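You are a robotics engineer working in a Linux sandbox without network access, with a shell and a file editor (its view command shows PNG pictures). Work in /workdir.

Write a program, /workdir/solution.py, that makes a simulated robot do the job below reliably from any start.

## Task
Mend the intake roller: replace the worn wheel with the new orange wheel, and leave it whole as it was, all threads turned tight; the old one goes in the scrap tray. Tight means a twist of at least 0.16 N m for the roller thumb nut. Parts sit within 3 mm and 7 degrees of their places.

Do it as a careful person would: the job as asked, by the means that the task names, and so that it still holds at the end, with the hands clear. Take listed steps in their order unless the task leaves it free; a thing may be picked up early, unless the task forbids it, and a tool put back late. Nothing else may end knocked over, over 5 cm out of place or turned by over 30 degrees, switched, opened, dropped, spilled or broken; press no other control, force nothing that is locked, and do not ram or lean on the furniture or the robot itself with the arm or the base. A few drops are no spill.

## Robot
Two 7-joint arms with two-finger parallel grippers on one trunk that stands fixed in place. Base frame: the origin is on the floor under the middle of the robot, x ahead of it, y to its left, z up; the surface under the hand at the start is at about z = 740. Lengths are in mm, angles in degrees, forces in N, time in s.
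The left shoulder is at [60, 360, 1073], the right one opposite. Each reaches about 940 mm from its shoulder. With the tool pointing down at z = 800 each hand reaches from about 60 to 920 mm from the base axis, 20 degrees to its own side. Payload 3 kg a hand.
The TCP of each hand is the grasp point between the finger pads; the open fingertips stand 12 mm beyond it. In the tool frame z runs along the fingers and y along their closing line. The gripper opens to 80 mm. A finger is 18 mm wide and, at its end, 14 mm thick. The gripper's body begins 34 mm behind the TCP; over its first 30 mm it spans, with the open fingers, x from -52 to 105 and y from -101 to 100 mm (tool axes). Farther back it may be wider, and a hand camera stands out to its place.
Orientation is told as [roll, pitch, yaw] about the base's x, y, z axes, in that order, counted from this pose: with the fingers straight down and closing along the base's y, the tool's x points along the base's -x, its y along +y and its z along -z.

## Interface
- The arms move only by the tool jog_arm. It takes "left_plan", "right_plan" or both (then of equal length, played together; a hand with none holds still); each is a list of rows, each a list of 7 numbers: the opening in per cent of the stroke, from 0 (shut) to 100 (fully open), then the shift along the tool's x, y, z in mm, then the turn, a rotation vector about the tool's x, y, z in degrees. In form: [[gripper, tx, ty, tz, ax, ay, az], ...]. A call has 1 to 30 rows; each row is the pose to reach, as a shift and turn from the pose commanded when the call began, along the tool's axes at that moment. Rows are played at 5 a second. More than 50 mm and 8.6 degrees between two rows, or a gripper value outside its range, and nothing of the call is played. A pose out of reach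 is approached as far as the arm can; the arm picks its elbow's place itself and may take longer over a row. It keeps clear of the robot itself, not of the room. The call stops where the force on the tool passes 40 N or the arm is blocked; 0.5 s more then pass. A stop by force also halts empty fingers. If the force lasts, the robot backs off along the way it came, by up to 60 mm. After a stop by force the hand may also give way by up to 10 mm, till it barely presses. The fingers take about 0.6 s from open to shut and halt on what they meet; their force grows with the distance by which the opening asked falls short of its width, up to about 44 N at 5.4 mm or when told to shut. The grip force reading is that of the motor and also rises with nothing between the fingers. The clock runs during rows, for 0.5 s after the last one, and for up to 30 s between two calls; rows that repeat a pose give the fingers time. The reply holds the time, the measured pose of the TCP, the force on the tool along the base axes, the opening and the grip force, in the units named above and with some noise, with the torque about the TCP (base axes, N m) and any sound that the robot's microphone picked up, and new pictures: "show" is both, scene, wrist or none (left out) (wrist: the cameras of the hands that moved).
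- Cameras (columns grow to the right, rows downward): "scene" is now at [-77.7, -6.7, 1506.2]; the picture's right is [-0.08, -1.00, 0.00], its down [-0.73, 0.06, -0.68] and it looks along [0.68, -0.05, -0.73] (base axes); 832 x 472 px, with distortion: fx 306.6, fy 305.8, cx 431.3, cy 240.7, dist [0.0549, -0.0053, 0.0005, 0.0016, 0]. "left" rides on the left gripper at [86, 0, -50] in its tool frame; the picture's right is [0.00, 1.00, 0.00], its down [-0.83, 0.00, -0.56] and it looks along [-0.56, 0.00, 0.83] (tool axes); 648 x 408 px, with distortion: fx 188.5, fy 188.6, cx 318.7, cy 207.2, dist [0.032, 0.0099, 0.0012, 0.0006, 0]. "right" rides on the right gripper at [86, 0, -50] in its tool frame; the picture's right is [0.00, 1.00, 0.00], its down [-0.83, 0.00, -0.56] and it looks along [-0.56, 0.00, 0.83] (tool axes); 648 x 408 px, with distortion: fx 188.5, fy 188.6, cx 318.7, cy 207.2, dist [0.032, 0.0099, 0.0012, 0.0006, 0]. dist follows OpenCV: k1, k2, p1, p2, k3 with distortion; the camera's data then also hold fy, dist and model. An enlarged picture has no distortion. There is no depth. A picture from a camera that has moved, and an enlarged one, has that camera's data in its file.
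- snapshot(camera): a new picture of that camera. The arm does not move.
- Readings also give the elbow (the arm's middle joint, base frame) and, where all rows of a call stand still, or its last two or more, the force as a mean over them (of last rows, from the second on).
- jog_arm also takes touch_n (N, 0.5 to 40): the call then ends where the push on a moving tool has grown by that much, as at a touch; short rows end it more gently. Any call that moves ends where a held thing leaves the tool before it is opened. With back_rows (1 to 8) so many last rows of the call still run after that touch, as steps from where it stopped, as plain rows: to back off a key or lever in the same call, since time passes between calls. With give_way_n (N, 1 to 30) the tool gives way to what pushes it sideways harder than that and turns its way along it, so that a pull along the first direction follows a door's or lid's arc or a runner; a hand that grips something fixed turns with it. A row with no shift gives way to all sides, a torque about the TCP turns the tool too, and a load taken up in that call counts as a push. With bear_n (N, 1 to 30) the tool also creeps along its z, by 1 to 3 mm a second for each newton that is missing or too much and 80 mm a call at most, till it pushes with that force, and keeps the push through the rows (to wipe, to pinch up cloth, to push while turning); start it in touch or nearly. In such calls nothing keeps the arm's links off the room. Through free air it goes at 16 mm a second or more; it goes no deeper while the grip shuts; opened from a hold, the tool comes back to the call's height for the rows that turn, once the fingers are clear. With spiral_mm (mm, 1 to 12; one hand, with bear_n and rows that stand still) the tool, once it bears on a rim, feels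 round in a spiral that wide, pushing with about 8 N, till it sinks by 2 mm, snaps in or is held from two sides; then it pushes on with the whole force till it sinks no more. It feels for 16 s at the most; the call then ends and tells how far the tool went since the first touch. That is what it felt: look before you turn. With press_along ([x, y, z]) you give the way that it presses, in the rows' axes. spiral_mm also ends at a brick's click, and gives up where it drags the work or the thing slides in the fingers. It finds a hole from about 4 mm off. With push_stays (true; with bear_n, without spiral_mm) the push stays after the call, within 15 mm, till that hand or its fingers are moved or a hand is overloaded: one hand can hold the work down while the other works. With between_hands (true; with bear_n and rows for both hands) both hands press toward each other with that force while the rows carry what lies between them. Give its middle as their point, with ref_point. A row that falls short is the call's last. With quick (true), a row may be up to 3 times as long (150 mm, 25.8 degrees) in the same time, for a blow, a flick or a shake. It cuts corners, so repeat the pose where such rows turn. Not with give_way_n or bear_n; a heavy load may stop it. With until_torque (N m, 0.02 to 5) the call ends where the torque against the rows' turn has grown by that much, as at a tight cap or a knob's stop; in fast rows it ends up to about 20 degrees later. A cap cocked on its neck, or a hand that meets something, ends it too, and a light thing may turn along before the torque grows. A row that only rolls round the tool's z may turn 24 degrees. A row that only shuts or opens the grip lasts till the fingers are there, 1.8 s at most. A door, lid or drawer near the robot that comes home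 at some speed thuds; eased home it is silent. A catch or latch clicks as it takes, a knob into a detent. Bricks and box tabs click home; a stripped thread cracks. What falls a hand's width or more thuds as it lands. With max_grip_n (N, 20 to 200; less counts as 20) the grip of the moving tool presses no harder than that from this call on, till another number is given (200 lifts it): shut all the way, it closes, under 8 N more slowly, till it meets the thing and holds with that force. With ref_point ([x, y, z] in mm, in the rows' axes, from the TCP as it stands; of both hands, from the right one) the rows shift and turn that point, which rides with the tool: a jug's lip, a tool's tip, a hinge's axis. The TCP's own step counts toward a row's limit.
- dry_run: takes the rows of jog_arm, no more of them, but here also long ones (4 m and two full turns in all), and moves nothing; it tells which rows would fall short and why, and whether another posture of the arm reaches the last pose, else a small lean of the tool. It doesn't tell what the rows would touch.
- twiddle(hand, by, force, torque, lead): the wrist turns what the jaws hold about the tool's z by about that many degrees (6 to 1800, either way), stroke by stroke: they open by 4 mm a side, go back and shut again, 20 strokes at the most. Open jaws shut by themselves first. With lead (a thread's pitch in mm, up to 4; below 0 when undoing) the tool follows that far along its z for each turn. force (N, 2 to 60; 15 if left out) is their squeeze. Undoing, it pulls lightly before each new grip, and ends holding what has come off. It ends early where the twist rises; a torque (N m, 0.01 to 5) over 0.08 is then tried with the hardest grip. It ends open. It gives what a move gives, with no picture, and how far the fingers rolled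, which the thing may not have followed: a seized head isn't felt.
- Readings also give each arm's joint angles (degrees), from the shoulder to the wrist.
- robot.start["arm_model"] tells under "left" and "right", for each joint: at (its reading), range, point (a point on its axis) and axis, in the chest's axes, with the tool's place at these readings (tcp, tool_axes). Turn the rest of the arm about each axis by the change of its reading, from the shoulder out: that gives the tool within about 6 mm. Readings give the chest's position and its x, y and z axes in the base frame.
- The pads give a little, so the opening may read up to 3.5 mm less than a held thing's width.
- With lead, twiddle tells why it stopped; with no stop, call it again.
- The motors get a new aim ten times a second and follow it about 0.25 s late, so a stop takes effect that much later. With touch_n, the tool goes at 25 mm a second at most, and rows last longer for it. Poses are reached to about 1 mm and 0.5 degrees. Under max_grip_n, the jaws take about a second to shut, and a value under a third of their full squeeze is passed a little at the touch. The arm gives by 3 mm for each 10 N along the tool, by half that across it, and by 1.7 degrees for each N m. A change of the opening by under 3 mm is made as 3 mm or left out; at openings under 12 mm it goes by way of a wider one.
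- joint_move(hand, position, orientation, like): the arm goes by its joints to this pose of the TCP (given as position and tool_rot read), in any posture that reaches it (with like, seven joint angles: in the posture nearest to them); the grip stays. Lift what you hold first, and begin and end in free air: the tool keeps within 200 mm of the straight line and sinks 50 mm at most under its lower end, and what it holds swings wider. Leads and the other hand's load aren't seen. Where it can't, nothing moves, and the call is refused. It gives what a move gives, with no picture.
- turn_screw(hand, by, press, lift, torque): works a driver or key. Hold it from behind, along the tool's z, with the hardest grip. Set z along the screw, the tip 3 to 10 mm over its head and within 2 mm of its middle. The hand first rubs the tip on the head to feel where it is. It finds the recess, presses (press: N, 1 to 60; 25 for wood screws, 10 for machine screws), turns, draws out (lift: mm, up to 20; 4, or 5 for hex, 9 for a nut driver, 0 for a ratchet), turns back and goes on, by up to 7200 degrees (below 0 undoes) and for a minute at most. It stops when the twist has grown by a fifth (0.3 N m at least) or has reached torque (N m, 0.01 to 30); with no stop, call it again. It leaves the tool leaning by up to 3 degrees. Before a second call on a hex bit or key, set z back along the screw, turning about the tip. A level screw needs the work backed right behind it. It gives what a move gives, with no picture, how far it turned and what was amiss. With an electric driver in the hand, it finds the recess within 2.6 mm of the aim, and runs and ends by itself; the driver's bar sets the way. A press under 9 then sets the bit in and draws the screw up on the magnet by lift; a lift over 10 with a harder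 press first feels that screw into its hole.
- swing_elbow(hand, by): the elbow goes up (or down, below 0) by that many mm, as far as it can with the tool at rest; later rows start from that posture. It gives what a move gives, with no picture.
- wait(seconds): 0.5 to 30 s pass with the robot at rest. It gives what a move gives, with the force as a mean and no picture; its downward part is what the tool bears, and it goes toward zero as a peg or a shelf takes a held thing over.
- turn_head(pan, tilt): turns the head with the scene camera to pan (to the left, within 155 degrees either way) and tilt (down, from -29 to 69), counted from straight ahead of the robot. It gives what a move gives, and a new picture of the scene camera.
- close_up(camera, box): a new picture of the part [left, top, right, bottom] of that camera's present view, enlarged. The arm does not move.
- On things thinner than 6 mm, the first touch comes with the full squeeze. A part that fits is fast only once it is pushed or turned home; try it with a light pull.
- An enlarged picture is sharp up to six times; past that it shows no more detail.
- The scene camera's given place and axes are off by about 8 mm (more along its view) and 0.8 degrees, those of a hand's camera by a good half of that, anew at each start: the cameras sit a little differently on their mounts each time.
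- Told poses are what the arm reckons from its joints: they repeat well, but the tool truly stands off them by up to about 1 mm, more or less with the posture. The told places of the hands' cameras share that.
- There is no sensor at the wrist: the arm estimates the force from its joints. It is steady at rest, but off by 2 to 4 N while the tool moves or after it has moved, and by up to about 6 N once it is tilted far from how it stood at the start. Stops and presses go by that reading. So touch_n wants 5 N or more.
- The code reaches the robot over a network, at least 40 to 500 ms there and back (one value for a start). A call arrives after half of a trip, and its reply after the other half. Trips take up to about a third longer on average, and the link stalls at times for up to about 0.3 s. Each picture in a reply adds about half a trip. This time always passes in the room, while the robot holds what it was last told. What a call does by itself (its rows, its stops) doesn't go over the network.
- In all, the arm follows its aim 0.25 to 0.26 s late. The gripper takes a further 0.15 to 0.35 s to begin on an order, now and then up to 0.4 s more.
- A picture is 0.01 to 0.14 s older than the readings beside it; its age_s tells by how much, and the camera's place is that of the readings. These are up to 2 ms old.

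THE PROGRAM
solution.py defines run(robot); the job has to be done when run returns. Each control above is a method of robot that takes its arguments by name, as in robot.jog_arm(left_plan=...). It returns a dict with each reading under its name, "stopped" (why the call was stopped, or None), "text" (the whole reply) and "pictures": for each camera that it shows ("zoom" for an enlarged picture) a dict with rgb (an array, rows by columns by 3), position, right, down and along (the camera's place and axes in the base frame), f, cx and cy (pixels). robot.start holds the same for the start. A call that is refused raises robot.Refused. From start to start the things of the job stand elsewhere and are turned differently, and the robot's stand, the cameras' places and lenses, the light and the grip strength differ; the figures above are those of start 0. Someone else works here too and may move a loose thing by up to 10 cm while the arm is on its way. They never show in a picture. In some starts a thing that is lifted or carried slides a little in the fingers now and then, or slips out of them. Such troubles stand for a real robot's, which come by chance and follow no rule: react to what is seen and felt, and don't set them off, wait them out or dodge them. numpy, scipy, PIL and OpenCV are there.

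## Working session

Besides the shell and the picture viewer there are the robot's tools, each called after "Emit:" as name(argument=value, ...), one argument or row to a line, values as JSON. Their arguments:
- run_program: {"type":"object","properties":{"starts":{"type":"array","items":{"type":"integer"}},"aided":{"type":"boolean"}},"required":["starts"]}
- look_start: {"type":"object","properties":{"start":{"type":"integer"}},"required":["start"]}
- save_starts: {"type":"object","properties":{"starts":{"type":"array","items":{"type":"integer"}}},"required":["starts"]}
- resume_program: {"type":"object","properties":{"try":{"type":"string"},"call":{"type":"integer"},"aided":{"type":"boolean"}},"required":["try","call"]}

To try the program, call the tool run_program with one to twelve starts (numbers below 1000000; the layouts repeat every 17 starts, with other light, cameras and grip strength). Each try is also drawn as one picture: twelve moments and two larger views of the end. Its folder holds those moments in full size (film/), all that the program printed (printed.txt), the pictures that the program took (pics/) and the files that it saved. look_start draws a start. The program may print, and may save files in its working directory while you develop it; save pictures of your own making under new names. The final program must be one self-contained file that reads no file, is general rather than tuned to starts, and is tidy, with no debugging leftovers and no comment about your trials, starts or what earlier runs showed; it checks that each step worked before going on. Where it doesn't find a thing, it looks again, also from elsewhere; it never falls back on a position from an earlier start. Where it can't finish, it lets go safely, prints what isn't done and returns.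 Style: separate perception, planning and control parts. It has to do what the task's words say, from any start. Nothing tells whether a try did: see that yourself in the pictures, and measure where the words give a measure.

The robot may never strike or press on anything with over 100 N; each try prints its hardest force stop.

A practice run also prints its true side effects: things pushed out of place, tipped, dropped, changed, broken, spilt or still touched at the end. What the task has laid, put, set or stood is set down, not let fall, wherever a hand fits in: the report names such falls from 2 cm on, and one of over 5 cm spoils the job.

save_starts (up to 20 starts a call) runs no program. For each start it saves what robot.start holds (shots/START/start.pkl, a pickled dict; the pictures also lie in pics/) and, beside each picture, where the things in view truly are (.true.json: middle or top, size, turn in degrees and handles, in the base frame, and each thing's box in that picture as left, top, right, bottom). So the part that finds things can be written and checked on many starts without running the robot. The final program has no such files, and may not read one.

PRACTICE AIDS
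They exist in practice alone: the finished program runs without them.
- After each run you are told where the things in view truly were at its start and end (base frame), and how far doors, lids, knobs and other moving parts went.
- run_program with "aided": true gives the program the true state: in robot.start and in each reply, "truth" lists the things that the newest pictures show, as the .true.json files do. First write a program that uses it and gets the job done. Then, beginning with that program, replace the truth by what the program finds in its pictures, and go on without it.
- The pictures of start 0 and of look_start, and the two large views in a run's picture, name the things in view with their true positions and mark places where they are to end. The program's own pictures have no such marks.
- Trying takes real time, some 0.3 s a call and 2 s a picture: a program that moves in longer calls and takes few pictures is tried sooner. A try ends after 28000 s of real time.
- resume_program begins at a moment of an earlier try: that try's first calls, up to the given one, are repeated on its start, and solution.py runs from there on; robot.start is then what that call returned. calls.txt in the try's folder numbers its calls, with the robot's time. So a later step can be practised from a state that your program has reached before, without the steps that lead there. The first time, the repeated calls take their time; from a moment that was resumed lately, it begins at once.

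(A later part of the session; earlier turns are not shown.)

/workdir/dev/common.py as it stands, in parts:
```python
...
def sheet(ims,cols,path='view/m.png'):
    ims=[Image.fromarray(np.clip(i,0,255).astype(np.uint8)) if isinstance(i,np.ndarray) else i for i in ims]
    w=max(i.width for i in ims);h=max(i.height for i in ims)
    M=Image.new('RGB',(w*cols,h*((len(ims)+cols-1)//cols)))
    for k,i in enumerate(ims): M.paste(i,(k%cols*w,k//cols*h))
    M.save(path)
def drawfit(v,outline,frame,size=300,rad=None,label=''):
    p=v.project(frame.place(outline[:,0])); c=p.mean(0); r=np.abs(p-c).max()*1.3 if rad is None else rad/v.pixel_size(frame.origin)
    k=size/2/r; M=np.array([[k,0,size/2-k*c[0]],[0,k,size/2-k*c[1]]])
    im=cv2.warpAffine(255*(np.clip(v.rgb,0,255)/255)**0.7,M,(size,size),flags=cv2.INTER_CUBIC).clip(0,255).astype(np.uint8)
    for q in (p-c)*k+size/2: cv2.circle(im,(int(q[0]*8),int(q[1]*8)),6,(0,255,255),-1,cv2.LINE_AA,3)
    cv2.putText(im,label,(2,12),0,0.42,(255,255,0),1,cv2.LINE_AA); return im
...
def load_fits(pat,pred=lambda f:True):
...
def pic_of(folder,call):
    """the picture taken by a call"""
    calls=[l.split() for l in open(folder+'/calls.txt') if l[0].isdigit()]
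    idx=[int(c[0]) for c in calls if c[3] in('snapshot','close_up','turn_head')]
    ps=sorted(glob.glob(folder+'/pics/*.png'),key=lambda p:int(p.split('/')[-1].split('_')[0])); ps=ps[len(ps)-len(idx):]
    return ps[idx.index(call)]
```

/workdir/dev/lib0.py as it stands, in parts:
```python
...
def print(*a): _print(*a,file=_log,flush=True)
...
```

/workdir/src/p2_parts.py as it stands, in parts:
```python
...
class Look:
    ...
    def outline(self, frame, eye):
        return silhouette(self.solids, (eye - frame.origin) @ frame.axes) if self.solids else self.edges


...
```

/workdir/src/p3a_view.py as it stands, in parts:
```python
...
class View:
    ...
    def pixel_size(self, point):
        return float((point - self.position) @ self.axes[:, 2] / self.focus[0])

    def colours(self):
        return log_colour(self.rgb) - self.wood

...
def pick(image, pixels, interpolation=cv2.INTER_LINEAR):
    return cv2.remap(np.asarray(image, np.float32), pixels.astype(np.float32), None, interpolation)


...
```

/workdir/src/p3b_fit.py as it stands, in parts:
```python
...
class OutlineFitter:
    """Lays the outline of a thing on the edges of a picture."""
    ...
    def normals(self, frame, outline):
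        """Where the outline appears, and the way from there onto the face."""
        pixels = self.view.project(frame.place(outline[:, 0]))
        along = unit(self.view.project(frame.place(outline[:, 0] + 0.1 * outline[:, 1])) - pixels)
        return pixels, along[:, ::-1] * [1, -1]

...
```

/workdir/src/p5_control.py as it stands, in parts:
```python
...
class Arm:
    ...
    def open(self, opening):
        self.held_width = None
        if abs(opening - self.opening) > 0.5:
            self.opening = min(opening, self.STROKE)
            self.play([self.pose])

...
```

```bash
cd /workdir; cat src/p2_parts.py src/p3a_view.py src/p3b_fit.py src/p3c_find.py
```

```text
# ---------------------------------------------------------------- the parts

def circle(radius, z, count=48):
    """Outlines are arrays of edge points, each with the edge's direction. The part's face lies to its left."""
    angles = np.arange(count) * 360.0 / count
    return np.stack([radius * direction(angles) + z * UP, direction(angles + 90)], 1)


def polygon(radii, angles, z, shares):
    corners = np.reshape(radii, (-1, 1)) * direction(np.asarray(angles, float)) + z * UP
    sides = np.roll(corners, -1, 0) - corners
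    return np.concatenate([np.stack([corners + share * sides, unit(sides)], 1) for share in shares])


def hole(outline):
    return outline * np.array([[1], [-1]])


def mirrored(outline):
    return outline * np.array([[1, -1, 1], [-1, 1, 1]])


def hexagon(across_flats, z):
    return polygon(across_flats / np.sqrt(3), np.arange(6) * 60, z, np.linspace(0.15, 0.85, 8))


def silhouette(solids, eye, count=80):
    """The outline, as an eye sees it, of a body made of convex solids. Each is given by points of its surface."""
    sight = unit(solids[0].mean(0) - eye)
    right = unit(np.cross(sight, [1.0, 0.0, 0.1]))

    def flat(points):
        return (points - eye) @ np.column_stack([right, np.cross(right, sight)]) / ((points - eye) @ sight)[:, None]

    hulls, outlines = [ConvexHull(flat(solid)) for solid in solids], []
    for solid, hull in zip(solids, hulls):
        corners = solid[np.append(hull.vertices, hull.vertices[0])]
        length = np.append(0.0, np.linalg.norm(np.diff(flat(corners), axis=0), axis=1).cumsum())
        place = np.interp(np.arange(0.5, count * hull.area / hulls[0].area) * hulls[0].area / count, length, np.arange(len(length)))
        side = place.astype(int).clip(0, len(corners) - 2)
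        ways = corners[side + 1] - corners[side]
        points = corners[side] + (place - side)[:, None] * ways
        beyond = [(flat(points) @ other.equations[:, :2].T + other.equations[:, 2]).max(1) > -1e-6 for other in hulls]
        outlines.append(np.stack([points, unit(ways)], 1)[np.all(beyond, 0)])
    return np.concatenate(outlines)


@dataclass(frozen=True, eq=False)
class Look:
    """How a thing appears from above when it rests one way up: by the edges of its top, or by its silhouette."""
    radius: float
    height: float
    period: float       # it looks the same after this turn; 0 if it is round
    edges: np.ndarray = None
    solids: tuple = ()

    def outline(self, frame, eye):
        return silhouette(self.solids, (eye - frame.origin) @ frame.axes) if self.solids else self.edges


def standing(radius, height, period, *outlines):
    return Look(radius, height, period, edges=np.concatenate(outlines))


def on_its_side(length, *steps):
    """A body of cylinders that lies along x, the widest first. Each has a radius and the heights of its ends when it stands."""
    widest = steps[0][0]
    solids = tuple(np.concatenate([circle(radius, z - length / 2, 36)[:, 0] for z in ends])[:, [2, 0, 1]] + widest * UP
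                   for radius, *ends in steps)
    return Look(float(np.hypot(widest, length / 2)), 2 * widest, 180 * len(steps), solids=solids)


@dataclass(frozen=True, eq=False)
class Kind:
    name: str
    colour: tuple           # redness and blueness against the bench's wood
    shade: tuple            # least and most brightness against the wood
    upright: Look
    flipped: Look = None
    lying: Look = None
    tilt: float = 45.0      # how the hand leans to hold it at the shaft
    proof: float = 0.6      # the share of its outline that must be seen to tell it from other things

    @property
    def radius(self):
        return self.upright.radius

    @property
    def height(self):
        return self.upright.height

    @property
    def looks(self):
        return [look for look in (self.upright, self.flipped, self.lying) if look is not None]


WINDOW_PITCH = 40.0     # a wheel has nine windows round its hexagonal bore


def wheel_looks():
    radii, angles = [12.65, 16.7, 21.0, 21.0, 16.7, 12.65], np.array([0.7, 10.7, 21.2, 42.2, 30.0, 18.2])
    windows = [hole(polygon(radii, angles + WINDOW_PITCH * k, 12.7, (0.35, 0.65))) for k in range(9)]
    upright = standing(25.4, 12.7, 120, circle(25.4, 12.7, 72), hole(hexagon(13.1, 12.7)), *windows)
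    return upright, replace(upright, edges=mirrored(upright.edges)), on_its_side(12.7, (25.4, 0.0, 12.7))


def bearing_looks():
    rings = hole(circle(11.85, 8.8)), circle(8.95, 8.8), hole(hexagon(13.1, 8.8))
    return (standing(15.55, 8.8, 60, circle(15.55, 8.8), *rings),
            standing(15.55, 8.8, 60, circle(14.3, 8.8), *rings), on_its_side(8.8, (15.0, 0.0, 8.8)))


def nut_looks():
    bore = hole(circle(4.1, 14.0))
    return (standing(12.85, 14.0, 0, circle(12.55, 14.0, 100), bore),
            standing(12.85, 14.0, 0, circle(12.55, 9.5, 100), bore), on_its_side(14.0, (12.7, 4.5, 14.0), (7.5, 0.0, 4.5)))


def rounded_box(half_width, corner, height):
    middles = np.sqrt(2) * (half_width - corner) * direction(45.0 + 90.0 * np.arange(4))
    rim = middles[:, None] + corner * direction(90.0 * np.arange(4)[:, None] + 30.0 * np.arange(4))
    return Look(half_width, height, 90, solids=(np.concatenate([rim.reshape(-1, 3) + z * UP for z in (0.0, height)]),))


BLUE, GREY = (-0.36, 0.42), (-0.17, 0.37)
GREEN_WHEEL = Kind("green wheel", (-0.78, -0.25), (-1.6, 0.5), *wheel_looks())
ORANGE_WHEEL = Kind("orange wheel", (0.53, -0.35), (-1.2, 0.7), *wheel_looks())
WORN_WHEEL = Kind("worn wheel", (0.15, 0.08), (-1.4, 0.3), *wheel_looks())
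BEARING = Kind("bearing", (-0.15, 0.33), (-1.0, 1.0), *bearing_looks())
NUT = Kind("thumb nut", (0.1, -0.82), (-1.3, 0.7), *nut_looks(), tilt=0.0)
SPACER = Kind("spacer", (-0.2, 0.42), (-3.0, -0.6), standing(10.3, 25.0, 60, circle(10.3, 25.0), hole(hexagon(13.1, 25.0))),
              lying=on_its_side(25.0, (10.3, 0.0, 25.0)), proof=0.72)
SHAFT_END = Kind("shaft", (-0.15, 0.33), (-1.2, 1.0), standing(7.3, 0.0, 60, hexagon(12.6, 0.0)))
TRAY = Kind("scrap tray", (0.74, 0.26), (-1.5, 0.6), rounded_box(55.0, 7.0, 27.0), proof=0.52)

# From the bottom up: each part that is handled, and how high its underside sits above the bench.
STACK = ((WORN_WHEEL, 117.2), (SPACER, 129.9), (GREEN_WHEEL, 154.9), (SPACER, 167.6), (BEARING, 192.4), (NUT, 203.2))
HEX_TOP, STUD_TOP = 198.5, 216.5
PITCH = 1.25
BENCH_HEIGHT = 740.0    # roughly; it is measured at the roller
TRAY_FLOOR, TRAY_WALL = 4.0, 3.0


def hand_balls(opening, side=1):
    """The hand as balls [x, y, z, radius] in tool axes: the fingers, the body, and the camera with the wrist.

    The wrist has a handle on one side: `side` is 1 for the left arm and -1 for its mirror image, the right.
    """
    fingers = [(x, way * (opening / 2 + y), z, radius) for way in (-1, 1)
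               for x, y, z, radius in ((-3, 7, 5, 8), (3, 7, 5, 8), (0, 8, -9, 11), (0, 17, -24, 12))]
    body = [(x, y, z, 11) for z, half in ((-44, 10), (-67, 15), (-90, 20)) for x in (-half, half) for y in range(-91, 92, 26)]
    rest = [(-41, y, z, 12) for y in (-10, 10) for z in (-52, -68)]
    rest += [(x, y, -60, 19) for x in (80, 92) for y in (-8, 8)] + [(50, 0, -76, 14)]
    rest += [(x, side * y, -128, radius) for y, radius in ((40, 32), (72, 26)) for x in (-14, 14)]
    rest += [(0, -side * y, -104, 16) for y in (65, 90)]
    rest += [(0, 0, -135, 48), (0, 0, -170, 56), (0, 0, -207, 62), (0, 0, -245, 58)]
    return np.array(fingers, float), np.array(body, float), np.array(rest, float)


# ---------------------------------------------------------------- perception: pictures and colours

@dataclass
class View:
    """A picture with its camera. `axes` holds the picture's right, down and along as columns."""
    rgb: np.ndarray
    position: np.ndarray
    axes: np.ndarray
    focus: np.ndarray
    centre: np.ndarray
    distortion: np.ndarray
    wood: np.ndarray = None     # how this camera renders the bench; colours are told against it

    @classmethod
    def of(cls, picture):
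        axes = np.column_stack([picture[key] for key in ("right", "down", "along")])
        return cls(np.asarray(picture["rgb"], np.float32), np.array(picture["position"], float),
                   Rotation.from_matrix(axes).as_matrix(), np.array([picture["f"], picture.get("fy", picture["f"])]),
                   np.array([picture["cx"], picture["cy"]]), np.array(picture.get("dist", np.zeros(5)), float))

    def remounted(self, tool, mount):
        """The view with the camera's seat corrected by a shift (mm) and a turn (degrees) in tool axes."""
        turn = Rotation.from_rotvec(tool @ mount[3:], degrees=True).as_matrix()
        return replace(self, position=self.position + tool @ mount[:3], axes=turn @ self.axes)

    def project(self, points):
        seen = (points - self.position) @ self.axes
        ahead = seen[..., 2] > 0.3 * np.linalg.norm(seen, axis=-1)
        x, y = np.moveaxis(seen[..., :2] / np.where(ahead, seen[..., 2], 1.0)[..., None], -1, 0)
        k1, k2, p1, p2, k3 = self.distortion
        r2 = x * x + y * y
        gain = 1 + r2 * (k1 + r2 * (k2 + r2 * k3))
        bent = np.stack([x * gain + 2 * p1 * x * y + p2 * (r2 + 2 * x * x),
                         y * gain + 2 * p2 * x * y + p1 * (r2 + 2 * y * y)], -1)
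        return np.where(ahead[..., None], bent * self.focus + self.centre, -1e4)

    def shows(self, points):
        pixel = self.project(points)
        return ((pixel >= 0) & (pixel <= np.array(self.rgb.shape[1::-1]) - 1)).all(-1)

    def sample(self, image, points):
        """The values of `image` where a two-dimensional array of points appears; zero outside the picture."""
        return pick(image, self.project(points))

    def pixel_size(self, point):
        return float((point - self.position) @ self.axes[:, 2] / self.focus[0])

    def colours(self):
        return log_colour(self.rgb) - self.wood

    def box_around(self, point, radius):
        """A box of the picture's own shape that holds a ball of this radius."""
        size = np.array(self.rgb.shape[1::-1], float)
        half = size * min(0.5, radius / self.pixel_size(point) / size[1])
        middle = np.clip(self.project(point), half, size - half)
        return [int(round(v)) for v in (*(middle - half), *(middle + half))]


def pick(image, pixels, interpolation=cv2.INTER_LINEAR):
    return cv2.remap(np.asarray(image, np.float32), pixels.astype(np.float32), None, interpolation)


def level_grid(centre, reach, cell):
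    """Points of a level square about `centre`, indexed [x, y]."""
    line = np.arange(-round(reach / cell), round(reach / cell) + 1) * cell
    x, y = np.meshgrid(line, line, indexing="ij")
    return centre + np.stack([x, y, np.zeros_like(x)], -1)


def log_colour(rgb, blur=0.7):
    """Redness, blueness and brightness as logarithms: light and colour cast only shift them."""
    r, g, b = np.moveaxis(np.log(cv2.GaussianBlur(rgb, (0, 0), blur) + 4.0), -1, 0)
    return np.stack([r - g, b - g, (r + g) / 2], -1)


def wood_colour(view):
    """The commonest warm colour of a wide view, which is the bench's."""
    colour = log_colour(view.rgb).reshape(-1, 3)
    colour = colour[(colour[:, 0] - colour[:, 1] > 0.5) & (colour[:, 0] > 0.0) & (colour[:, 2] > 3.8)]
    mode = np.median(colour, axis=0)
    for reach in (0.2, 0.1, 0.07):
        mode = np.median(colour[np.linalg.norm(colour[:, :2] - mode[:2], axis=1) < reach], axis=0)
    return mode


def likeness(colours, colour, shade, slack=0.0):
    """From 0 to 1: how well each pixel matches a colour within a range of brightness."""
    spread = 0.13 + slack + 0.2 * np.linalg.norm(np.subtract(colour, GREY))
    off_shade = colours[..., 2] - np.clip(colours[..., 2], *shade)
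    return np.exp(-0.5 * (np.square(colours[..., :2] - colour).sum(-1) / spread ** 2 + np.square(off_shade / 0.25)))


# ---------------------------------------------------------------- perception: fitting outlines

LEVEL = (5.0, 5.0, 3.0, 0.01, 0.01, 5.0)    # how far a fit may plausibly shift and turn
LOOSE = (5.0, 5.0, 3.0, 3.0, 3.0, 5.0)
ANY_HEIGHT = (5.0, 5.0, 8.0, 0.01, 0.01, 0.01)


@dataclass(frozen=True)
class Fit:
    look: Look
    frame: Frame
    share: float    # of the outline that lies on edges of the right colour


class OutlineFitter:
    """Lays the outline of a thing on the edges of a picture."""

    def __init__(self, view, kind):
        self.view = view
        self.image = cv2.GaussianBlur(view.rgb, (0, 0), 1.0)
        self.grain = float(np.median(np.linalg.norm(np.gradient(self.image, axis=1), axis=-1)))
        self.face = likeness(view.colours(), kind.colour, kind.shade).astype(np.float32)

    def fit(self, look, guess, reach, freedom=LEVEL, depths=(0.0,)):
        frame = self.sweep(look, guess, reach, depths)
        turns = np.arange(0.0, 120.0, WINDOW_PITCH / 2) if look.period == 120 else (0.0,)
        fits = [self.refine(look, frame.carrying(Frame.upright(np.zeros(3), turn)), freedom) for turn in turns]
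        return max(fits, key=lambda fit: fit.share)

    def normals(self, frame, outline):
        """Where the outline appears, and the way from there onto the face."""
        pixels = self.view.project(frame.place(outline[:, 0]))
        along = unit(self.view.project(frame.place(outline[:, 0] + 0.1 * outline[:, 1])) - pixels)
        return pixels, along[:, ::-1] * [1, -1]

    def bounds_face(self, look, pixels, normals, inset, scale):
        """How well the colours fit an edge at these pixels. A silhouette has other colours outside, and its rim may mirror them."""
        if not look.solids:
            return pick(self.face, pixels + inset * normals)
        inside, outside = (pick(self.face, pixels + max(2.5, mm / scale) * way * normals) for mm, way in ((4.0, 1), (1.5, -1)))
        return inside * (1 - outside)

    def sweep(self, look, guess, reach, depths):
        """Tries level shifts within `reach`, shifts along the line of sight and turns."""
        view, period = self.view, max(look.period, 1)
        scale = view.pixel_size(guess.origin)
        smooth = np.log(cv2.GaussianBlur(view.rgb, (0, 0), max(0.8, 0.4 / scale)) + 12.0)
        gx, gy = (cv2.Sobel(smooth, cv2.CV_32F, *order, scale=0.125 / scale) for order in ((1, 0), (0, 1)))
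        tensor = np.stack([(gx * gx).sum(-1), (gx * gy).sum(-1), (gy * gy).sum(-1)], -1)
        shifts = level_grid(np.zeros(3), reach, 0.8).reshape(-1, 3)
        sight = unit(guess.origin - view.position)
        best = (-np.inf, guess)
        for depth in depths:
            for turn in wrap(np.arange(0, period, 4.0), period):
                frame = Frame(guess.origin + depth * sight, guess.axes).carrying(Frame.upright(np.zeros(3), turn))
                outline = look.outline(frame, view.position)
                outline = outline[::1 + len(outline) // 110]
                normals = self.normals(frame, outline)[1]
                pixels = view.project(frame.place(outline[:, 0]) + shifts[:, None])
                xx, xy, yy = np.moveaxis(pick(tensor, pixels), -1, 0)
                across = np.maximum(xx * normals[:, 0] ** 2 + 2 * xy * normals.prod(1) + yy * normals[:, 1] ** 2, 0)
                edge = np.tanh((np.sqrt(across) - 2 * np.sqrt(np.maximum(xx + yy - across, 0))).clip(0) / 0.4)
                score = (edge * self.bounds_face(look, pixels, normals, max(1.5, 0.8 / scale), scale)).mean(1)
                if score.max() > best[0]:
                    best = (score.max(), Frame(frame.origin + shifts[score.argmax()], frame.axes))
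        return best[1]

    def nearest_edges(self, look, pixels, normals, reach, scale):
        """How far along each normal the likeliest edge of the face lies, in pixels, and whether there is one."""
        steps = np.arange(-np.ceil(2 * reach) - 2, np.ceil(2 * reach) + 3) / 2
        lines = pixels[:, None] + steps[:, None] * normals[:, None]
        profile = pick(self.image, lines, cv2.INTER_CUBIC)
        level = profile.mean((1, 2))[:, None] + 15.0
        slope = np.linalg.norm(profile[:, 2:] - profile[:, :-2], axis=-1) / level
        peaks = slope[:, 1:-1] >= np.maximum(np.maximum(slope[:, :-2], slope[:, 2:]), np.maximum(0.04, 4.0 * self.grain / level))
        face = self.bounds_face(look, lines[:, 2:-2], normals[:, None], 3.0, scale)
        merit = peaks * (face > 0.25) * face * np.sqrt(slope[:, 1:-1]) * np.exp(-(steps[2:-2] / reach) ** 2)
        index = merit.argmax(1)
        before, peak, after = (slope[np.arange(len(index)), index + k] for k in range(3))
        fraction = np.clip((before - after) / (2 * (before - 2 * peak + after) - 1e-9), -0.5, 0.5)
        return steps[2:-2][index] + fraction / 2, merit.any(1)

    def refine(self, look, guess, freedom):
        view, outline, stiffness = self.view, look.outline(guess, self.view.position), 1 / np.square(freedom)
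        scale, change = view.pixel_size(guess.origin), np.zeros(6)
        for reach in (1.6, 1.2, 0.9, 0.7, 0.6, 0.6, 0.6):
            pixels, normals = self.normals(guess.moved(change), outline)
            gaps, found = self.nearest_edges(look, pixels, normals, max(2.0, reach / scale), scale)
            nudged = [view.project(guess.moved(change + 0.01 * step).place(outline[:, 0])) for step in np.eye(6)]
            slopes = np.stack([((moved - pixels) * normals).sum(1) / 0.01 for moved in nudged], 1)
            step, spread = np.zeros(6), max(0.6, reach / scale / 3)
            for _ in range(4):
                weights = found / (1 + ((gaps - slopes @ step) / spread) ** 2)
                step = np.linalg.solve(slopes.T @ (slopes * weights[:, None]) + np.diag(stiffness),
                                       slopes.T @ (weights * gaps) - stiffness * change)
            change += step
        on_edge = found & (np.abs(gaps - slopes @ step) < max(1.0, 0.4 / scale))
        return Fit(look, guess.moved(change), float(on_edge.mean()))


def solve_mount(sightings):
    """The camera's seat on the hand, from views of one fixed point.

    A sighting is the view with the told seat, the tool's axes and where the point appeared in that view.
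    Returns the seat's correction, the point and each sighting's misfit.
    """
    def misfits(unknown):
        rows = []
        for view, tool, seen in sightings:
            true = view.remounted(tool, unknown[:6])
            error = (unknown[6:] - true.position) @ true.axes @ view.axes.T - (seen - view.position)
            distance = np.linalg.norm(seen - view.position)
            sight = (seen - view.position) / distance
            rows.append([*(error - (error @ sight) * sight), (error @ sight) * (70.0 / distance) ** 2])
        return np.array(rows)

    prior = 0.3 / np.array([5.0, 5.0, 5.0, 0.4, 0.4, 0.4])
    start = np.concatenate([np.zeros(6), np.mean([seen for _, _, seen in sightings], 0)])
    unknown = optimize.least_squares(lambda x: np.concatenate([misfits(x).ravel(), prior * x[:6]]), start).x
    return unknown[:6], unknown[6:], np.linalg.norm(misfits(unknown), axis=1)


# ---------------------------------------------------------------- perception: finding things

def peaks_of(score, grid, least, apart):
    """The grid points where the score peaks above `least`, best first."""
    tops = (score == ndimage.maximum_filter(score, apart)) & (score > least)
    return list(grid[tops][np.argsort(-score[tops])])


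def spot_roller(view, bench_height):
    """Places on the bench where the roller's colours line up one above the other."""
    colours = view.colours()
    grid = level_grid(np.array([650.0, 0.0, bench_height]), 600.0, 5.0)
    bands = ((BLUE, (-2.0, 0.4), 6, 38), (GREEN_WHEEL.colour, GREEN_WHEEL.shade, 88, 20),
             (GREEN_WHEEL.colour, GREEN_WHEEL.shade, 163, 20), (NUT.colour, NUT.shade, 212, 6))
    score = np.ones(grid.shape[:2])
    for colour, shade, height, half_width in bands:
        match = ndimage.maximum_filter(likeness(colours, colour, shade), 2)
        score *= np.mean([view.sample(match, grid + [0, side * half_width, height]) for side in (-1, 1)], 0)
    return peaks_of(score ** (1 / len(bands)), grid, 0.35, 15)


def hidden_by_hand(view, tool, opening, points):
    """Which points the camera's own hand hides."""
    fingers, body, _ = hand_balls(opening)
    rays = points - view.position
    rays /= np.linalg.norm(rays, axis=-1, keepdims=True)
    hidden = rays @ (tool.axes @ [0.23, 0.0, 0.97]) < 0.0
    for ball in np.concatenate([fingers, body[body[:, 2] > -50]]):
        to_ball = tool.place(ball[:3]) - view.position
        hidden |= rays @ to_ball > np.sqrt(to_ball @ to_ball - (ball[3] + 7.0) ** 2)
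    return hidden


def spot_kind(view, kind, grid, visible):
    """Places of a level grid where a patch of the kind's colour and size stands out. Small dark things take on the wood's hue."""
    cell, colours = grid[1, 0, 0] - grid[0, 0, 0], view.colours()
    match = view.sample(likeness(colours, kind.colour, kind.shade, 0.25 * (-0.3 - colours[..., 2]).clip(0, 0.8)), grid) * visible
    reach = np.linalg.norm(level_grid(np.zeros(3), 1.4 * kind.radius + 14, cell), axis=-1)
    inside, around = reach <= kind.radius, (reach > 1.4 * kind.radius + 4) & (reach <= 1.4 * kind.radius + 14)
    kernel = (inside / inside.sum() - around / around.sum()).astype(np.float32)
    score = cv2.filter2D(match, -1, kernel, borderType=cv2.BORDER_CONSTANT)
    return peaks_of(score, grid, 0.18, int(2 * kind.radius / cell))


def bare_wood(view, grid):
    """Which points of a grid on the bench show plain wood."""
    colours = cv2.GaussianBlur(view.colours(), (0, 0), 0.8)
    steps = np.hypot(*np.gradient(colours[..., 2]))
    plain = (np.abs(colours[..., 0]) < 0.1) & (np.abs(colours[..., 1] - 0.01) < 0.19) & (steps < 0.075) & (colours[..., 2] > -1.2)
    return view.sample(plain, grid) > 0.5


def slid_to_height(view, fit, z):
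    """The fit's frame, slid along the line of sight till its underside is at a known height."""
    seen = fit.frame.place(fit.look.outline(fit.frame, view.position)[:, 0].mean(0))
    ray = seen - view.position
    return Frame.upright(fit.frame.origin + ray * (z - fit.frame.origin[2]) / ray[2], fit.frame.yaw)


def slid_to_axis(view, fit, foot):
    """The fit's origin, slid along a slanting line of sight till it is nearest to an upright axis."""
    ray = fit.frame.place(fit.look.height * UP) - view.position
    return fit.frame.origin + ray * ((foot - fit.frame.origin)[:2] @ ray[:2]) / (ray[:2] @ ray[:2])


def sifted_hold(hold, seen, height, eye):
    """How far a held part has shifted and tipped, and its new frame. Small changes that a picture tells poorly are left out."""
    top = hold.place(height * UP)
    shift, sight = seen.place(height * UP) - top, unit(top - eye)
    if abs(shift @ sight) < 5.0:
        shift -= (shift @ sight) * sight
    change = seen.seen_from(hold)
    axes = seen.axes if change.lean >= 5.0 else hold.carrying(Frame.upright(np.zeros(3), change.yaw)).axes
    return float(np.linalg.norm(shift)), change.lean, Frame(top + shift - height * axes[:, 2], axes)
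```

```bash
cd /workdir; cat > dev/t1.py <<'E'
exec(open('dev/common.py').read())
fs=load_fits('runs/030_start18',lambda f:f['kind']=='worn wheel' and f['look']==2 and f['n'] in (233,235,237,243,246,252,258))
ims=[drawfit(f['v'],f['L'].outline(f['frame'],f['v'].position),f['frame'],330,None,label=f"{f['n']} {f['fit'][2]:.2f}") for f in fs]
ims.append(np.asarray(Image.open(pic_of('runs/030_start18',264)).convert('RGB').resize((330,208))))
sheet(ims,4)
E
python3 dev/t1.py; grep -n '^25[89]\|^26[0-4]' runs/030_start18/calls.txt | cut -c1-150;  awk -F'[][]' '$2>=258 && $2<=264' runs/030_start18/moves.txt | cut -c1-260
```

```text
258:258 381.6 s close_up
259:259 397.8 s jog_arm
260:260 400.2 s jog_arm
261:261 404.9 s jog_arm
262:262 406.9 s jog_arm
263:263 408.5 s jog_arm
264:264 408.6 s snapshot
```

View /workdir/view/m.png

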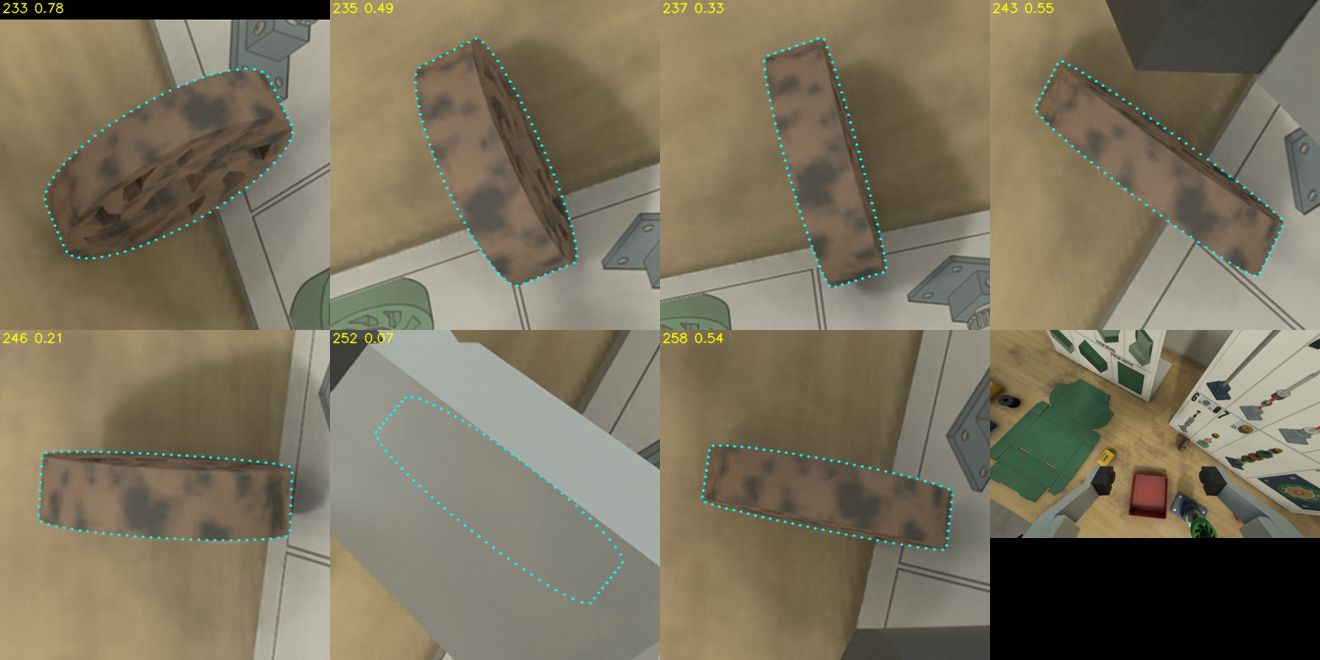

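```bash
cd /workdir; cat src/p5_control.py; cat > dev/t1.py <<'E'
exec(open('dev/common.py').read())
fs=load_fits('runs/030_start18',lambda f:f['kind']=='worn wheel' and f['look']==2 and f['n'] in (233,235,237,243,246,258))
for f in fs:
    v=f['v']; F=OutlineFitter(v,f['K']); o=f['L'].outline(f['frame'],v.position); p,n=F.normals(f['frame'],o); s=v.pixel_size(f['frame'].origin); c=v.colours()
    i=pick(c,(p+4/s*n)[None])[0]; ou=pick(c,(p-1.5/s*n)[None])[0]
    print(f['n'],'in',np.percentile(i,[15,50,85],axis=0).T.ravel(),'out',np.percentile(ou,[15,50,85],axis=0).T.ravel())
E
python3 dev/t1.py
```

```text
# ---------------------------------------------------------------- control

class Arm:
    """One arm. `pose` and `opening` are what was last commanded."""
    STROKE = 80.0

    def __init__(self, robot, name, bench):
        start = robot.start
        self.robot, self.name, self.bench, self.reading = robot, name, bench, start
        self.linkage = Linkage(start["arm_model"][name], start["chest position"], start["chest axes"])
        self.pose = pose_at(np.zeros(3), 180.0, 0.0)
        self.pose, self.opening, self.held_width = self.measured(), self.STROKE, None

    @property
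    def joints(self):
        return np.array(self.reading[f"{self.name}_joint angles"], float)

    @property
    def width(self):
        return self.reading[f"{self.name}_opening"]

    @property
    def holds(self):
        return self.held_width is not None

    def measured(self):
        turn = Rotation.from_euler("xyz", self.reading[f"{self.name}_tool_rot"], degrees=True).as_matrix()
        return pose_from(np.array(self.reading[f"{self.name}_position"], float), turn @ np.diag([-1.0, 1.0, -1.0]), self.pose[3])

    def play(self, poses, **options):
        """One call through the poses. Returns why it was stopped, if it was."""
        axes, goals = tool_axes(self.pose), np.array(poses)
        turns = Rotation.from_matrix(axes.T @ tool_axes(goals)).as_rotvec(degrees=True)
        for before, turn in zip(turns, turns[1:]):
            if np.linalg.norm(turn - before) > 180:
                turn -= 360 * turn / (np.linalg.norm(turn) + 1e-9)
        share = np.full((len(goals), 1), 100 * min(self.opening / self.STROKE, 1.0))
        rows = np.hstack([share, (goals[:, :3] - self.pose[:3]) @ axes, turns])
        self.reading = self.robot.jog_arm(**{f"{self.name}_plan": rows.tolist()}, **options)
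        stopped = self.reading["stopped"]
        self.pose = goals[-1]
        if stopped or "bear_n" in options:
            self.pose = self.measured()
        if self.holds and ("left the tool" in (stopped or "") or self.width < self.held_width - 6.0):
            self.held_width = None
            raise Trouble("the part slipped out of the hand")
        return stopped

    def move(self, *goals, step=40.0, settle=False):
        """Through free air. With `settle`, the last pose is met as closely as the readings tell."""
        poses = [self.pose]
        for goal in goals:
            if np.abs(goal - poses[-1]).max() > 1e-6:
                poses += steps_between(poses[-1], goal, step) + [goal]
        poses = poses[1:len(poses) - (not settle)] or [self.pose]
        for index in range(0, len(poses), 30):
            stopped = self.play(poses[index:index + 30])
            if stopped or np.linalg.norm(self.measured()[:3] - self.pose[:3]) > 6.0:
                self.pose = self.measured()
                raise Trouble(f"the {self.name} arm did not get through: {stopped or 'out of reach'}")
        for _ in range(2 * settle):
            if np.abs(self.measured() - goals[-1]).max() < 0.35:
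                break
            self.pose = self.measured()
            self.play([goals[-1]] * 2)

    def travel(self, goal, opening=None, settle=False):
        """Follows the route to a planned pose. An empty hand may change its opening on the way."""
        if goal is None:
            raise Trouble(f"the {self.name} arm has no clear way")
        if opening is not None and not self.holds:
            self.opening = opening
        self.move(*self.bench.route(self.pose, goal, self.linkage), settle=settle)

    def rise(self):
        """Straight up to the cruising height; slowly while a held part runs along the shaft."""
        on_shaft = self.holds and level_distance(self.pose, self.bench.foot) < 15.0
        if self.bench.cruising(self.pose)[2] > self.pose[2] + 1.0:
            self.move(self.bench.cruising(self.pose), step=9.0 if on_shaft else 25.0)

    def unwind(self):
        """Returns by the joints to the posture of the start."""
        start = self.robot.start
        self.reading = self.robot.joint_move(hand=self.name, position=start[f"{self.name}_position"],
                                             orientation=start[f"{self.name}_tool_rot"], like=start[f"{self.name}_joint angles"])
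        self.pose = self.measured()

    def feel_to(self, goal, force=6.0):
        """Goes slowly toward the goal. Returns whether it met something."""
        return bool(self.play(steps_between(self.pose, goal, 5.0), touch_n=force))

    def roll(self, turn, rise=0.0, step=24.0, **options):
        """Turns the upright hand about its own axis; positive is anticlockwise from above."""
        start = self.pose
        stopped = self.play(steps_between(start, shifted(start, rise * UP, turn), 5.0, step - 1e-3 * (step < 24)), **options)
        self.pose[3] = start[3] + turn / 2 + wrap(self.pose[3] - start[3] - turn / 2)
        return stopped

    def search_down(self, width):
        """Bears on a rim and feels round for the hole."""
        self.play([self.pose] * 3, bear_n=8, spiral_mm=width, press_along=(-tool_axes(self.pose)[2]).tolist())

    def open(self, opening):
        self.held_width = None
        if abs(opening - self.opening) > 0.5:
            self.opening = min(opening, self.STROKE)
            self.play([self.pose])

    def grip(self, width, force):
        """Shuts the fingers. Returns whether they hold something of that width."""
        self.opening = 0.0
        self.play([self.pose], max_grip_n=force)
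        if self.width > width + 2.5:
            self.play([self.pose] * 3)
        if -4.5 < self.width - width < 2.5:
            self.held_width = self.width
        return self.holds


class HandCamera:
    """Takes an arm's pictures and corrects them for how the camera really sits."""

    def __init__(self, robot, arm):
        self.robot, self.arm = robot, arm
        self.first = View.of(robot.start["pictures"][arm.name])
        self.seat = Frame(self.first.position, self.first.axes).seen_from(Frame.of_tool(arm.measured()))
        self.mount, self.wood = np.zeros(6), wood_colour(self.first)

    def corrected(self, view):
        """The view as it truly was taken, and the tool's frame at that moment."""
        tool = Frame(view.position, view.axes).carrying(Frame.upright(np.zeros(3)).seen_from(self.seat))
        return replace(view.remounted(tool.axes, self.mount), wood=self.wood), tool

    def wide(self):
        return View.of(self.robot.snapshot(camera=self.arm.name)["pictures"][self.arm.name])

    def close_up(self, point, radius):
        place = Frame.of_tool(self.arm.measured()).carrying(self.seat)
        box = self.corrected(replace(self.first, position=place.origin, axes=place.axes))[0].box_around(point, radius)
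        return View.of(self.robot.close_up(camera=self.arm.name, box=box)["pictures"]["zoom"])
233 in [ 0.02  0.07  0.12  0.04  0.1   0.17 -1.11 -0.81 -0.56] out [-0.15 -0.01  0.01 -0.04 -0.    0.29 -0.76 -0.47 -0.18]
235 in [ 0.01  0.06  0.08  0.09  0.12  0.18 -0.91 -0.74 -0.37] out [-0.14 -0.01  0.01 -0.01  0.01  0.28 -0.8  -0.26 -0.03]
237 in [-0.02  0.05  0.08  0.11  0.14  0.19 -0.8  -0.57 -0.44] out [-0.14 -0.    0.01 -0.01  0.01  0.28 -0.9  -0.44 -0.23]
243 in [-0.    0.05  0.1   0.1   0.13  0.19 -0.78 -0.55 -0.42] out [-0.14 -0.01  0.01 -0.02  0.    0.29 -0.83 -0.38 -0.1 ]
246 in [-0.06  0.02  0.06  0.13  0.16  0.21 -0.85 -0.52 -0.35] out [-0.13 -0.01  0.    0.01  0.02  0.26 -0.76 -0.27 -0.06]
258 in [-0.02  0.05  0.08  0.1   0.12  0.18 -0.94 -0.75 -0.63] out [-0.14 -0.01  0.01 -0.03 -0.01  0.28 -0.74 -0.6  -0.41]
```

```bash
cd /workdir; ls -t dev | head -30 | tr '\n' ' '; echo; for f in $(ls -t dev/t_spot*.py | head -2); do echo "## $f"; cat $f; done; cat dev/harness.py
```

```text
t1.py cfg.txt ed.py t_spot2.py t_spot.py off.py common.py harness.py restore.py sum.sh t_looks.py t_l2.py e15.py e14.py e13.py e12.py t_plan2.py t_plan.py t_map.py cal14.pkl t_cal.py t_cal2.py shape.py col.py fitctl.py e11.py ctl_v0.py e10.py e9.py lib0.py 
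## dev/t_spot2.py
exec(open('/workdir/dev/off.py').read())
import collections
C=pickle.load(open('/tmp/spot_cases.pkl','rb'))
def like(colours,colour,shade,extra):
    spread = 0.13 + 0.2 * np.linalg.norm(np.subtract(colour, GREY))+extra
    off_shade = colours[..., 2] - np.clip(colours[..., 2], *shade)
    return np.exp(-0.5 * (np.square(colours[..., :2] - colour).sum(-1) / spread ** 2 + np.square(off_shade / 0.25)))
def score_of(match,kind,cell=2.5):
    reach = np.linalg.norm(level_grid(np.zeros(3), 1.4 * kind.radius + 14, cell), axis=-1)
    inside, around = reach <= kind.radius, (reach > 1.4 * kind.radius + 4) & (reach <= 1.4 * kind.radius + 14)
    return cv2.filter2D(match.astype(np.float32), -1, (inside / inside.sum() - around / around.sum()).astype(np.float32), borderType=cv2.BORDER_CONSTANT)
R=collections.defaultdict(list)
for folder,n,p,a,i in C:
    m=restore(Fake(folder),folder,a); H=m.main; b=m.bench; t=[*m.parts,m.new_wheel][i]; kind=t.kind
    view,tool=H.observer.camera.corrected(view_of(p)); b.forget(t)
    grid=level_grid(at_height(view.position,b.foot[2]+0.6*kind.height),450.,2.5); vis=H.observer.in_sight(view,tool,grid); col=view.colours()
    zone=b.look_up(b.table&~b.tall,grid)&(level_distance(grid,b.foot)<450)
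    for name,extra in (('A',0),('B',0.12*(-col[...,2]-1).clip(0)),('C',0.12),('D',0.25*(-col[...,2]-0.3).clip(0,0.8))):
        s=score_of(view.sample(like(col,kind.colour,kind.shade,extra),grid)*vis,kind)*zone
        pk=peaks_of(s,grid,0.1,int(2*kind.radius/2.5)); pk=[q for q in pk if all(b.distance_to(o,q)>8 for o in b.loose if o.kind is not TRAY)][:20]
        d=[level_distance(q,t.frame.origin) for q in pk]; r=next((k for k,x in enumerate(d) if x<11),99)
        R[kind.name,name].append((r,s[level_distance(grid,t.frame.origin)<11].max(),folder,n))
for k in sorted(R):
    r=np.array([x[:2] for x in R[k]]); print(k,len(r),'rank0 %.2f <4 %.2f miss %.2f'%((r[:,0]==0).mean(),(r[:,0]<4).mean(),(r[:,0]==99).mean()),'score pct',np.round(np.percentile(r[:,1],[2,10,50])*100))
## dev/t_spot.py
exec(open('/workdir/dev/off.py').read())
import collections
def cases(pat):
    for folder in sorted(glob.glob(pat)):
        if not os.path.exists(folder+'/start.pkl'): continue
        states=sorted(int(p.split('state')[1][:-4]) for p in glob.glob(folder+'/state*.pkl'))
        calls=[l.split() for l in open(folder+'/calls.txt') if l[0].isdigit()]
        idx=[(int(c[0]),c[3]) for c in calls if c[3] in('snapshot','close_up','turn_head')]
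        ps=sorted(glob.glob(folder+'/pics/*.png'),key=lambda p:int(p.split('/')[-1].split('_')[0])); ps=ps[len(ps)-len(idx):]
        for (n,kind),p in zip(idx,ps):
            if kind!='snapshot': continue
            a=[s for s in states if s<n]; b=[s for s in states if s>=n]
            if len(a)<4 or not b: continue
            yield folder,n,p,a[-1],b[0]
out=[]
for k,(folder,n,p,a,b) in enumerate(cases(sys.argv[1])):
    if k%int(sys.argv[2]): continue
    m=restore(Fake(folder),folder,a); m2=restore(Fake(folder),folder,b); H=m.main
    if H.arm.name not in p.split('/')[-1]: continue
    view,tool=H.observer.camera.corrected(view_of(p))
    H.arm.reading=dict(H.arm.reading); H.arm.reading[H.arm.name+'_opening']=80.
    for t,t2 in zip([*m.parts,m.new_wheel],[*m2.parts,m2.new_wheel]):
        if t not in m.bench.loose or t2 not in m2.bench.loose or level_distance(t.frame.origin,t2.frame.origin)>3: continue
        c=t.frame.origin+0.6*t.kind.height*UP
        ring=c+t.kind.radius*direction(np.arange(6)*60.)
        if level_distance(c,view.position)>400 or not H.observer.in_sight(view,tool,ring).all(): continue
        out.append((folder,n,p,a,[*m.parts,m.new_wheel].index(t)))
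pickle.dump(out,open('/tmp/spot_cases.pkl','wb')); print(len(out))


# ======== development harness
import pickle, time, traceback, sys
np.set_printoptions(precision=1, suppress=True, linewidth=200)
_CFG=eval(open('/workdir/dev/cfg.txt').read())
_LOG=open('log.txt','w'); _CALLS=open('moves.txt','w'); _FITS=[]; _M=[]; _S=[]
def log(*a):
    r=_S[0]; print(f'[{r.n}] t={r.t}',*[np.round(v,1) if isinstance(v,(float,np.ndarray)) else v for v in a],file=_LOG,flush=True)
_NAMES={'green wheel':'green wheel','orange wheel':'orange wheel','worn wheel':'worn wheel','spacer':'roller spacer','bearing':'roller bearing','thumb nut':'roller thumb nut','scrap tray':'rol scrap'}
class Spy:
    def __init__(s,robot): s._r=robot; s.start=robot.start; s.Refused=robot.Refused; s.n=0; s.last=robot.start; s.t=0; s.truth=robot.start.get('truth') or []; s.zooms=0; s.dropped=0; s.rng=np.random.default_rng(int(abs(sum(robot.start['left_position'])*1000+robot.start['pictures']['scene']['position'][0]*77))+_CFG.get('seed',0)) if 'pictures' in robot.start and 'scene' in robot.start['pictures'] else np.random.default_rng(_CFG.get('seed',0))
    def __getattr__(s,name):
        f=getattr(s._r,name)
        def call(**kw):
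            if name=='jog_arm' and _CFG.get('drops') and _M:
                h='left' if 'left_plan' in kw else 'right'; H=[x for x in (_M[0].main,_M[0].helper) if x.arm.name==h][0]; rows=kw[h+'_plan']
                if H.arm.holds and H.held is not None and len(kw)==1 and len(rows)>=4 and sys._getframe(2).f_code.co_name=='move' and H is _M[0].main and H.arm.pose[4]<60 and s.dropped<_CFG['drops'] and H.held.kind.name in _CFG.get('kinds',[H.held.kind.name]) and s.rng.random()<_CFG['p']:
                    s.dropped+=1; k=s.rng.integers(1,len(rows)+1); rows=[list(x) for x in rows[:k]]
                    f(**{h+'_plan':rows}); s.n+=1
                    f(**{h+'_plan':[[min(100,(2*H.held.kind.radius+6)/0.8),0,0,0,0,0,0]]}); s.n+=1
                    r=dict(f(**{h+'_plan':[[0,0,0,0,0,0,0]]})); s.n+=1; r['stopped']='the held thing left the tool'; s.t=r['t']
                    log('NOTE DROP',H.held.kind.name,np.array(r[h+'_position'])-H.bench.foot); return r
            r=f(**kw); s.n+=1; s.last=r; s.t=r.get('t',s.t); s.zooms+=name=='close_up'
            if r.get('pictures') and r.get('truth'): s.truth=r['truth']
            x=[l for l in r['text'].split('\n') if l.startswith(('heard','stopped')) or 'reach' in l or 'went' in l]
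            x=[l[:170] for l in x if 'changed by as much' not in l]
            if x: log('   TEXT',' | '.join(x))
            if name=='jog_arm':
                h='left' if 'left_plan' in kw else 'right'
                print(s.n,s.t,h,len(kw[h+'_plan']),{k:v for k,v in kw.items() if 'plan' not in k and k!='press_along'},r[h+'_position'],r[h+'_tool_rot'],'F',r[h+'_wrist_force'],'M',r[h+'_moment'],'o',r[h+'_opening'],r[h+'_gripper_force'],[int(v) for v in r[h+'_joint angles']],bool(r['stopped']),file=_CALLS,flush=True)
            return r
        return call
def _wrap(cls,name,before=None,after=None):
    f=getattr(cls,name)
    def g(self,*a,**k):
        if before: before(self,*a,**k)
        r=f(self,*a,**k)
        if after: after(self,r,*a,**k)
        return r
    setattr(cls,name,g)
def _fi(self,view,kind): self.kind=kind
_wrap(OutlineFitter,'__init__',_fi)
def _fit(self,fit,look,guess,*a,**k):
    kind=self.kind; r=_S[0]; c=fit.frame.place(UP*look.height/2); txt=''; t=None
    fr=sys._getframe(2); tag=fr.f_code.co_name
    if tag in('inspect','<listcomp>'): tag=fr.f_back.f_code.co_name
    ts=[t for t in r.truth if t['name']==_NAMES.get(kind.name)]
    if ts:
        t=min(ts,key=lambda t:np.linalg.norm(np.array(t.get('centre') or t['top'])-c)); e=c-np.array(t.get('centre') or t['top'])
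        txt=f"err {e} tilt {t.get('tilt')}"
    log('  ',tag,kind.name,kind.looks.index(look),fit.frame.origin,f'yaw {fit.frame.yaw:.1f} lean {fit.frame.lean:.1f} share {fit.share:.2f}',txt)
    _FITS.append(dict(n=r.n,zoom=r.zooms-1,tag=tag,kind=kind.name,look=kind.looks.index(look),view={k:v for k,v in vars(self.view).items() if k!='rgb'},fit=(fit.frame.origin,fit.frame.axes,fit.share),guess=(guess.origin,guess.axes),truth=t))
_wrap(OutlineFitter,'fit',after=_fit)
_sh=sifted_hold
def sifted_hold(hold,seen,*a):
    r=_sh(hold,seen,*a); log('   hold shift',r[0],'lean',r[1],'raw',seen.origin-hold.origin)
    if r[0]>2.5 or r[1]>4: log('NOTE slid',r[0],r[1])
    return r
def _reh(self,cost,stops,*a,**k):
    fr=sys._getframe(2)
    while fr.f_code.co_name in('choose','choose_way','g'): fr=fr.f_back
    n=fr.f_code.co_name; ok=np.isfinite(cost)
    if n!='viewpoint' or not ok.any(): log('   plan',self.arm.name,n,f'{ok.sum()}/{len(ok)}',cost.min())
_wrap(Planner,'rehearse',after=_reh)
def _ft(self,r,goal,*a): log('   felt',r,self.measured()[:3]-goal[:3])
_wrap(Arm,'feel_to',after=_ft)
_wrap(Arm,'grip',after=lambda s,r,w,f: r or log('NOTE grip missed',s.width,w))
_wrap(Observer,'level_on_shaft',after=lambda s,r,p: log('   level',p.kind.name,r))
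_wrap(Observer,'measure_roller',after=lambda s,r,f: log('   foot',r,s.bench.foot,'mount',s.camera.mount,s.arm.name))
_wrap(Handler,'pick_up',lambda s,p,g: log('   pick',s.arm.name,p.kind.name,g))
for _c,_n in ((Handler,'shift'),(Handler,'drag'),(Mender,'turn_over'),(Mender,'feel_for'),(Arm,'unwind'),(Bench,'overlook')):
    _wrap(_c,_n,lambda s,*a,_n=_n: log('NOTE',_n,getattr(getattr(s,'arm',None),'name',''),a and hasattr(a[0],'kind') and a[0].kind.name))
def _ti(self,*a):
    Exception.__init__(self,*a); log('TROUBLE',*a,' <- '.join(f.name for f in traceback.extract_stack()[::-1][1:9] if f.name not in('g','attempt','run'))[:90])
Trouble.__init__=_ti
def _at(self,step,*things):
    log('STEP',step.__name__,*[t.kind.name for t in things])
    try:
        st=dict(parts=self.parts,new_wheel=self.new_wheel,tray=self.tray)
        pack=lambda t:dict(vars(t),kind=None,look=t.kind.looks.index(t.look),frame=t.frame and (t.frame.origin,t.frame.axes))
        allt=[*self.parts,self.new_wheel,self.tray]; b=self.bench
        pickle.dump(dict(things=[pack(t) for t in allt],bench={k:v for k,v in vars(b).items() if k not in('stack','loose','grid')},stack=[allt.index(t) for t in b.stack],loose=[allt.index(t) for t in b.loose],main=self.main.arm.name,laid=self.laid_in_tray,
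            arms={h.arm.name:dict(pose=h.arm.pose,opening=h.arm.opening,mount=h.observer.camera.mount,wood=h.observer.camera.wood) for h in (self.main,self.helper)}),open(f'state{_S[0].n}.pkl','wb'))
    except Exception as e: log('state not saved',repr(e))
_wrap(Mender,'attempt',_at)
_wrap(Mender,'__init__',lambda s,r:_M.append(s))
_run=run
def run(robot):
    spy=Spy(robot); _S.append(spy)
    pickle.dump(robot.start,open('start.pkl','wb'))
    try: _run(spy); log('END')
    except Exception as e:
        log('END CRASH',repr(e),' <- '.join(f'{f.name}:{f.lineno}' for f in traceback.extract_tb(e.__traceback__)[::-1] if f.name!='g'))
    pickle.dump(_FITS,open('fits.pkl','wb'))
```

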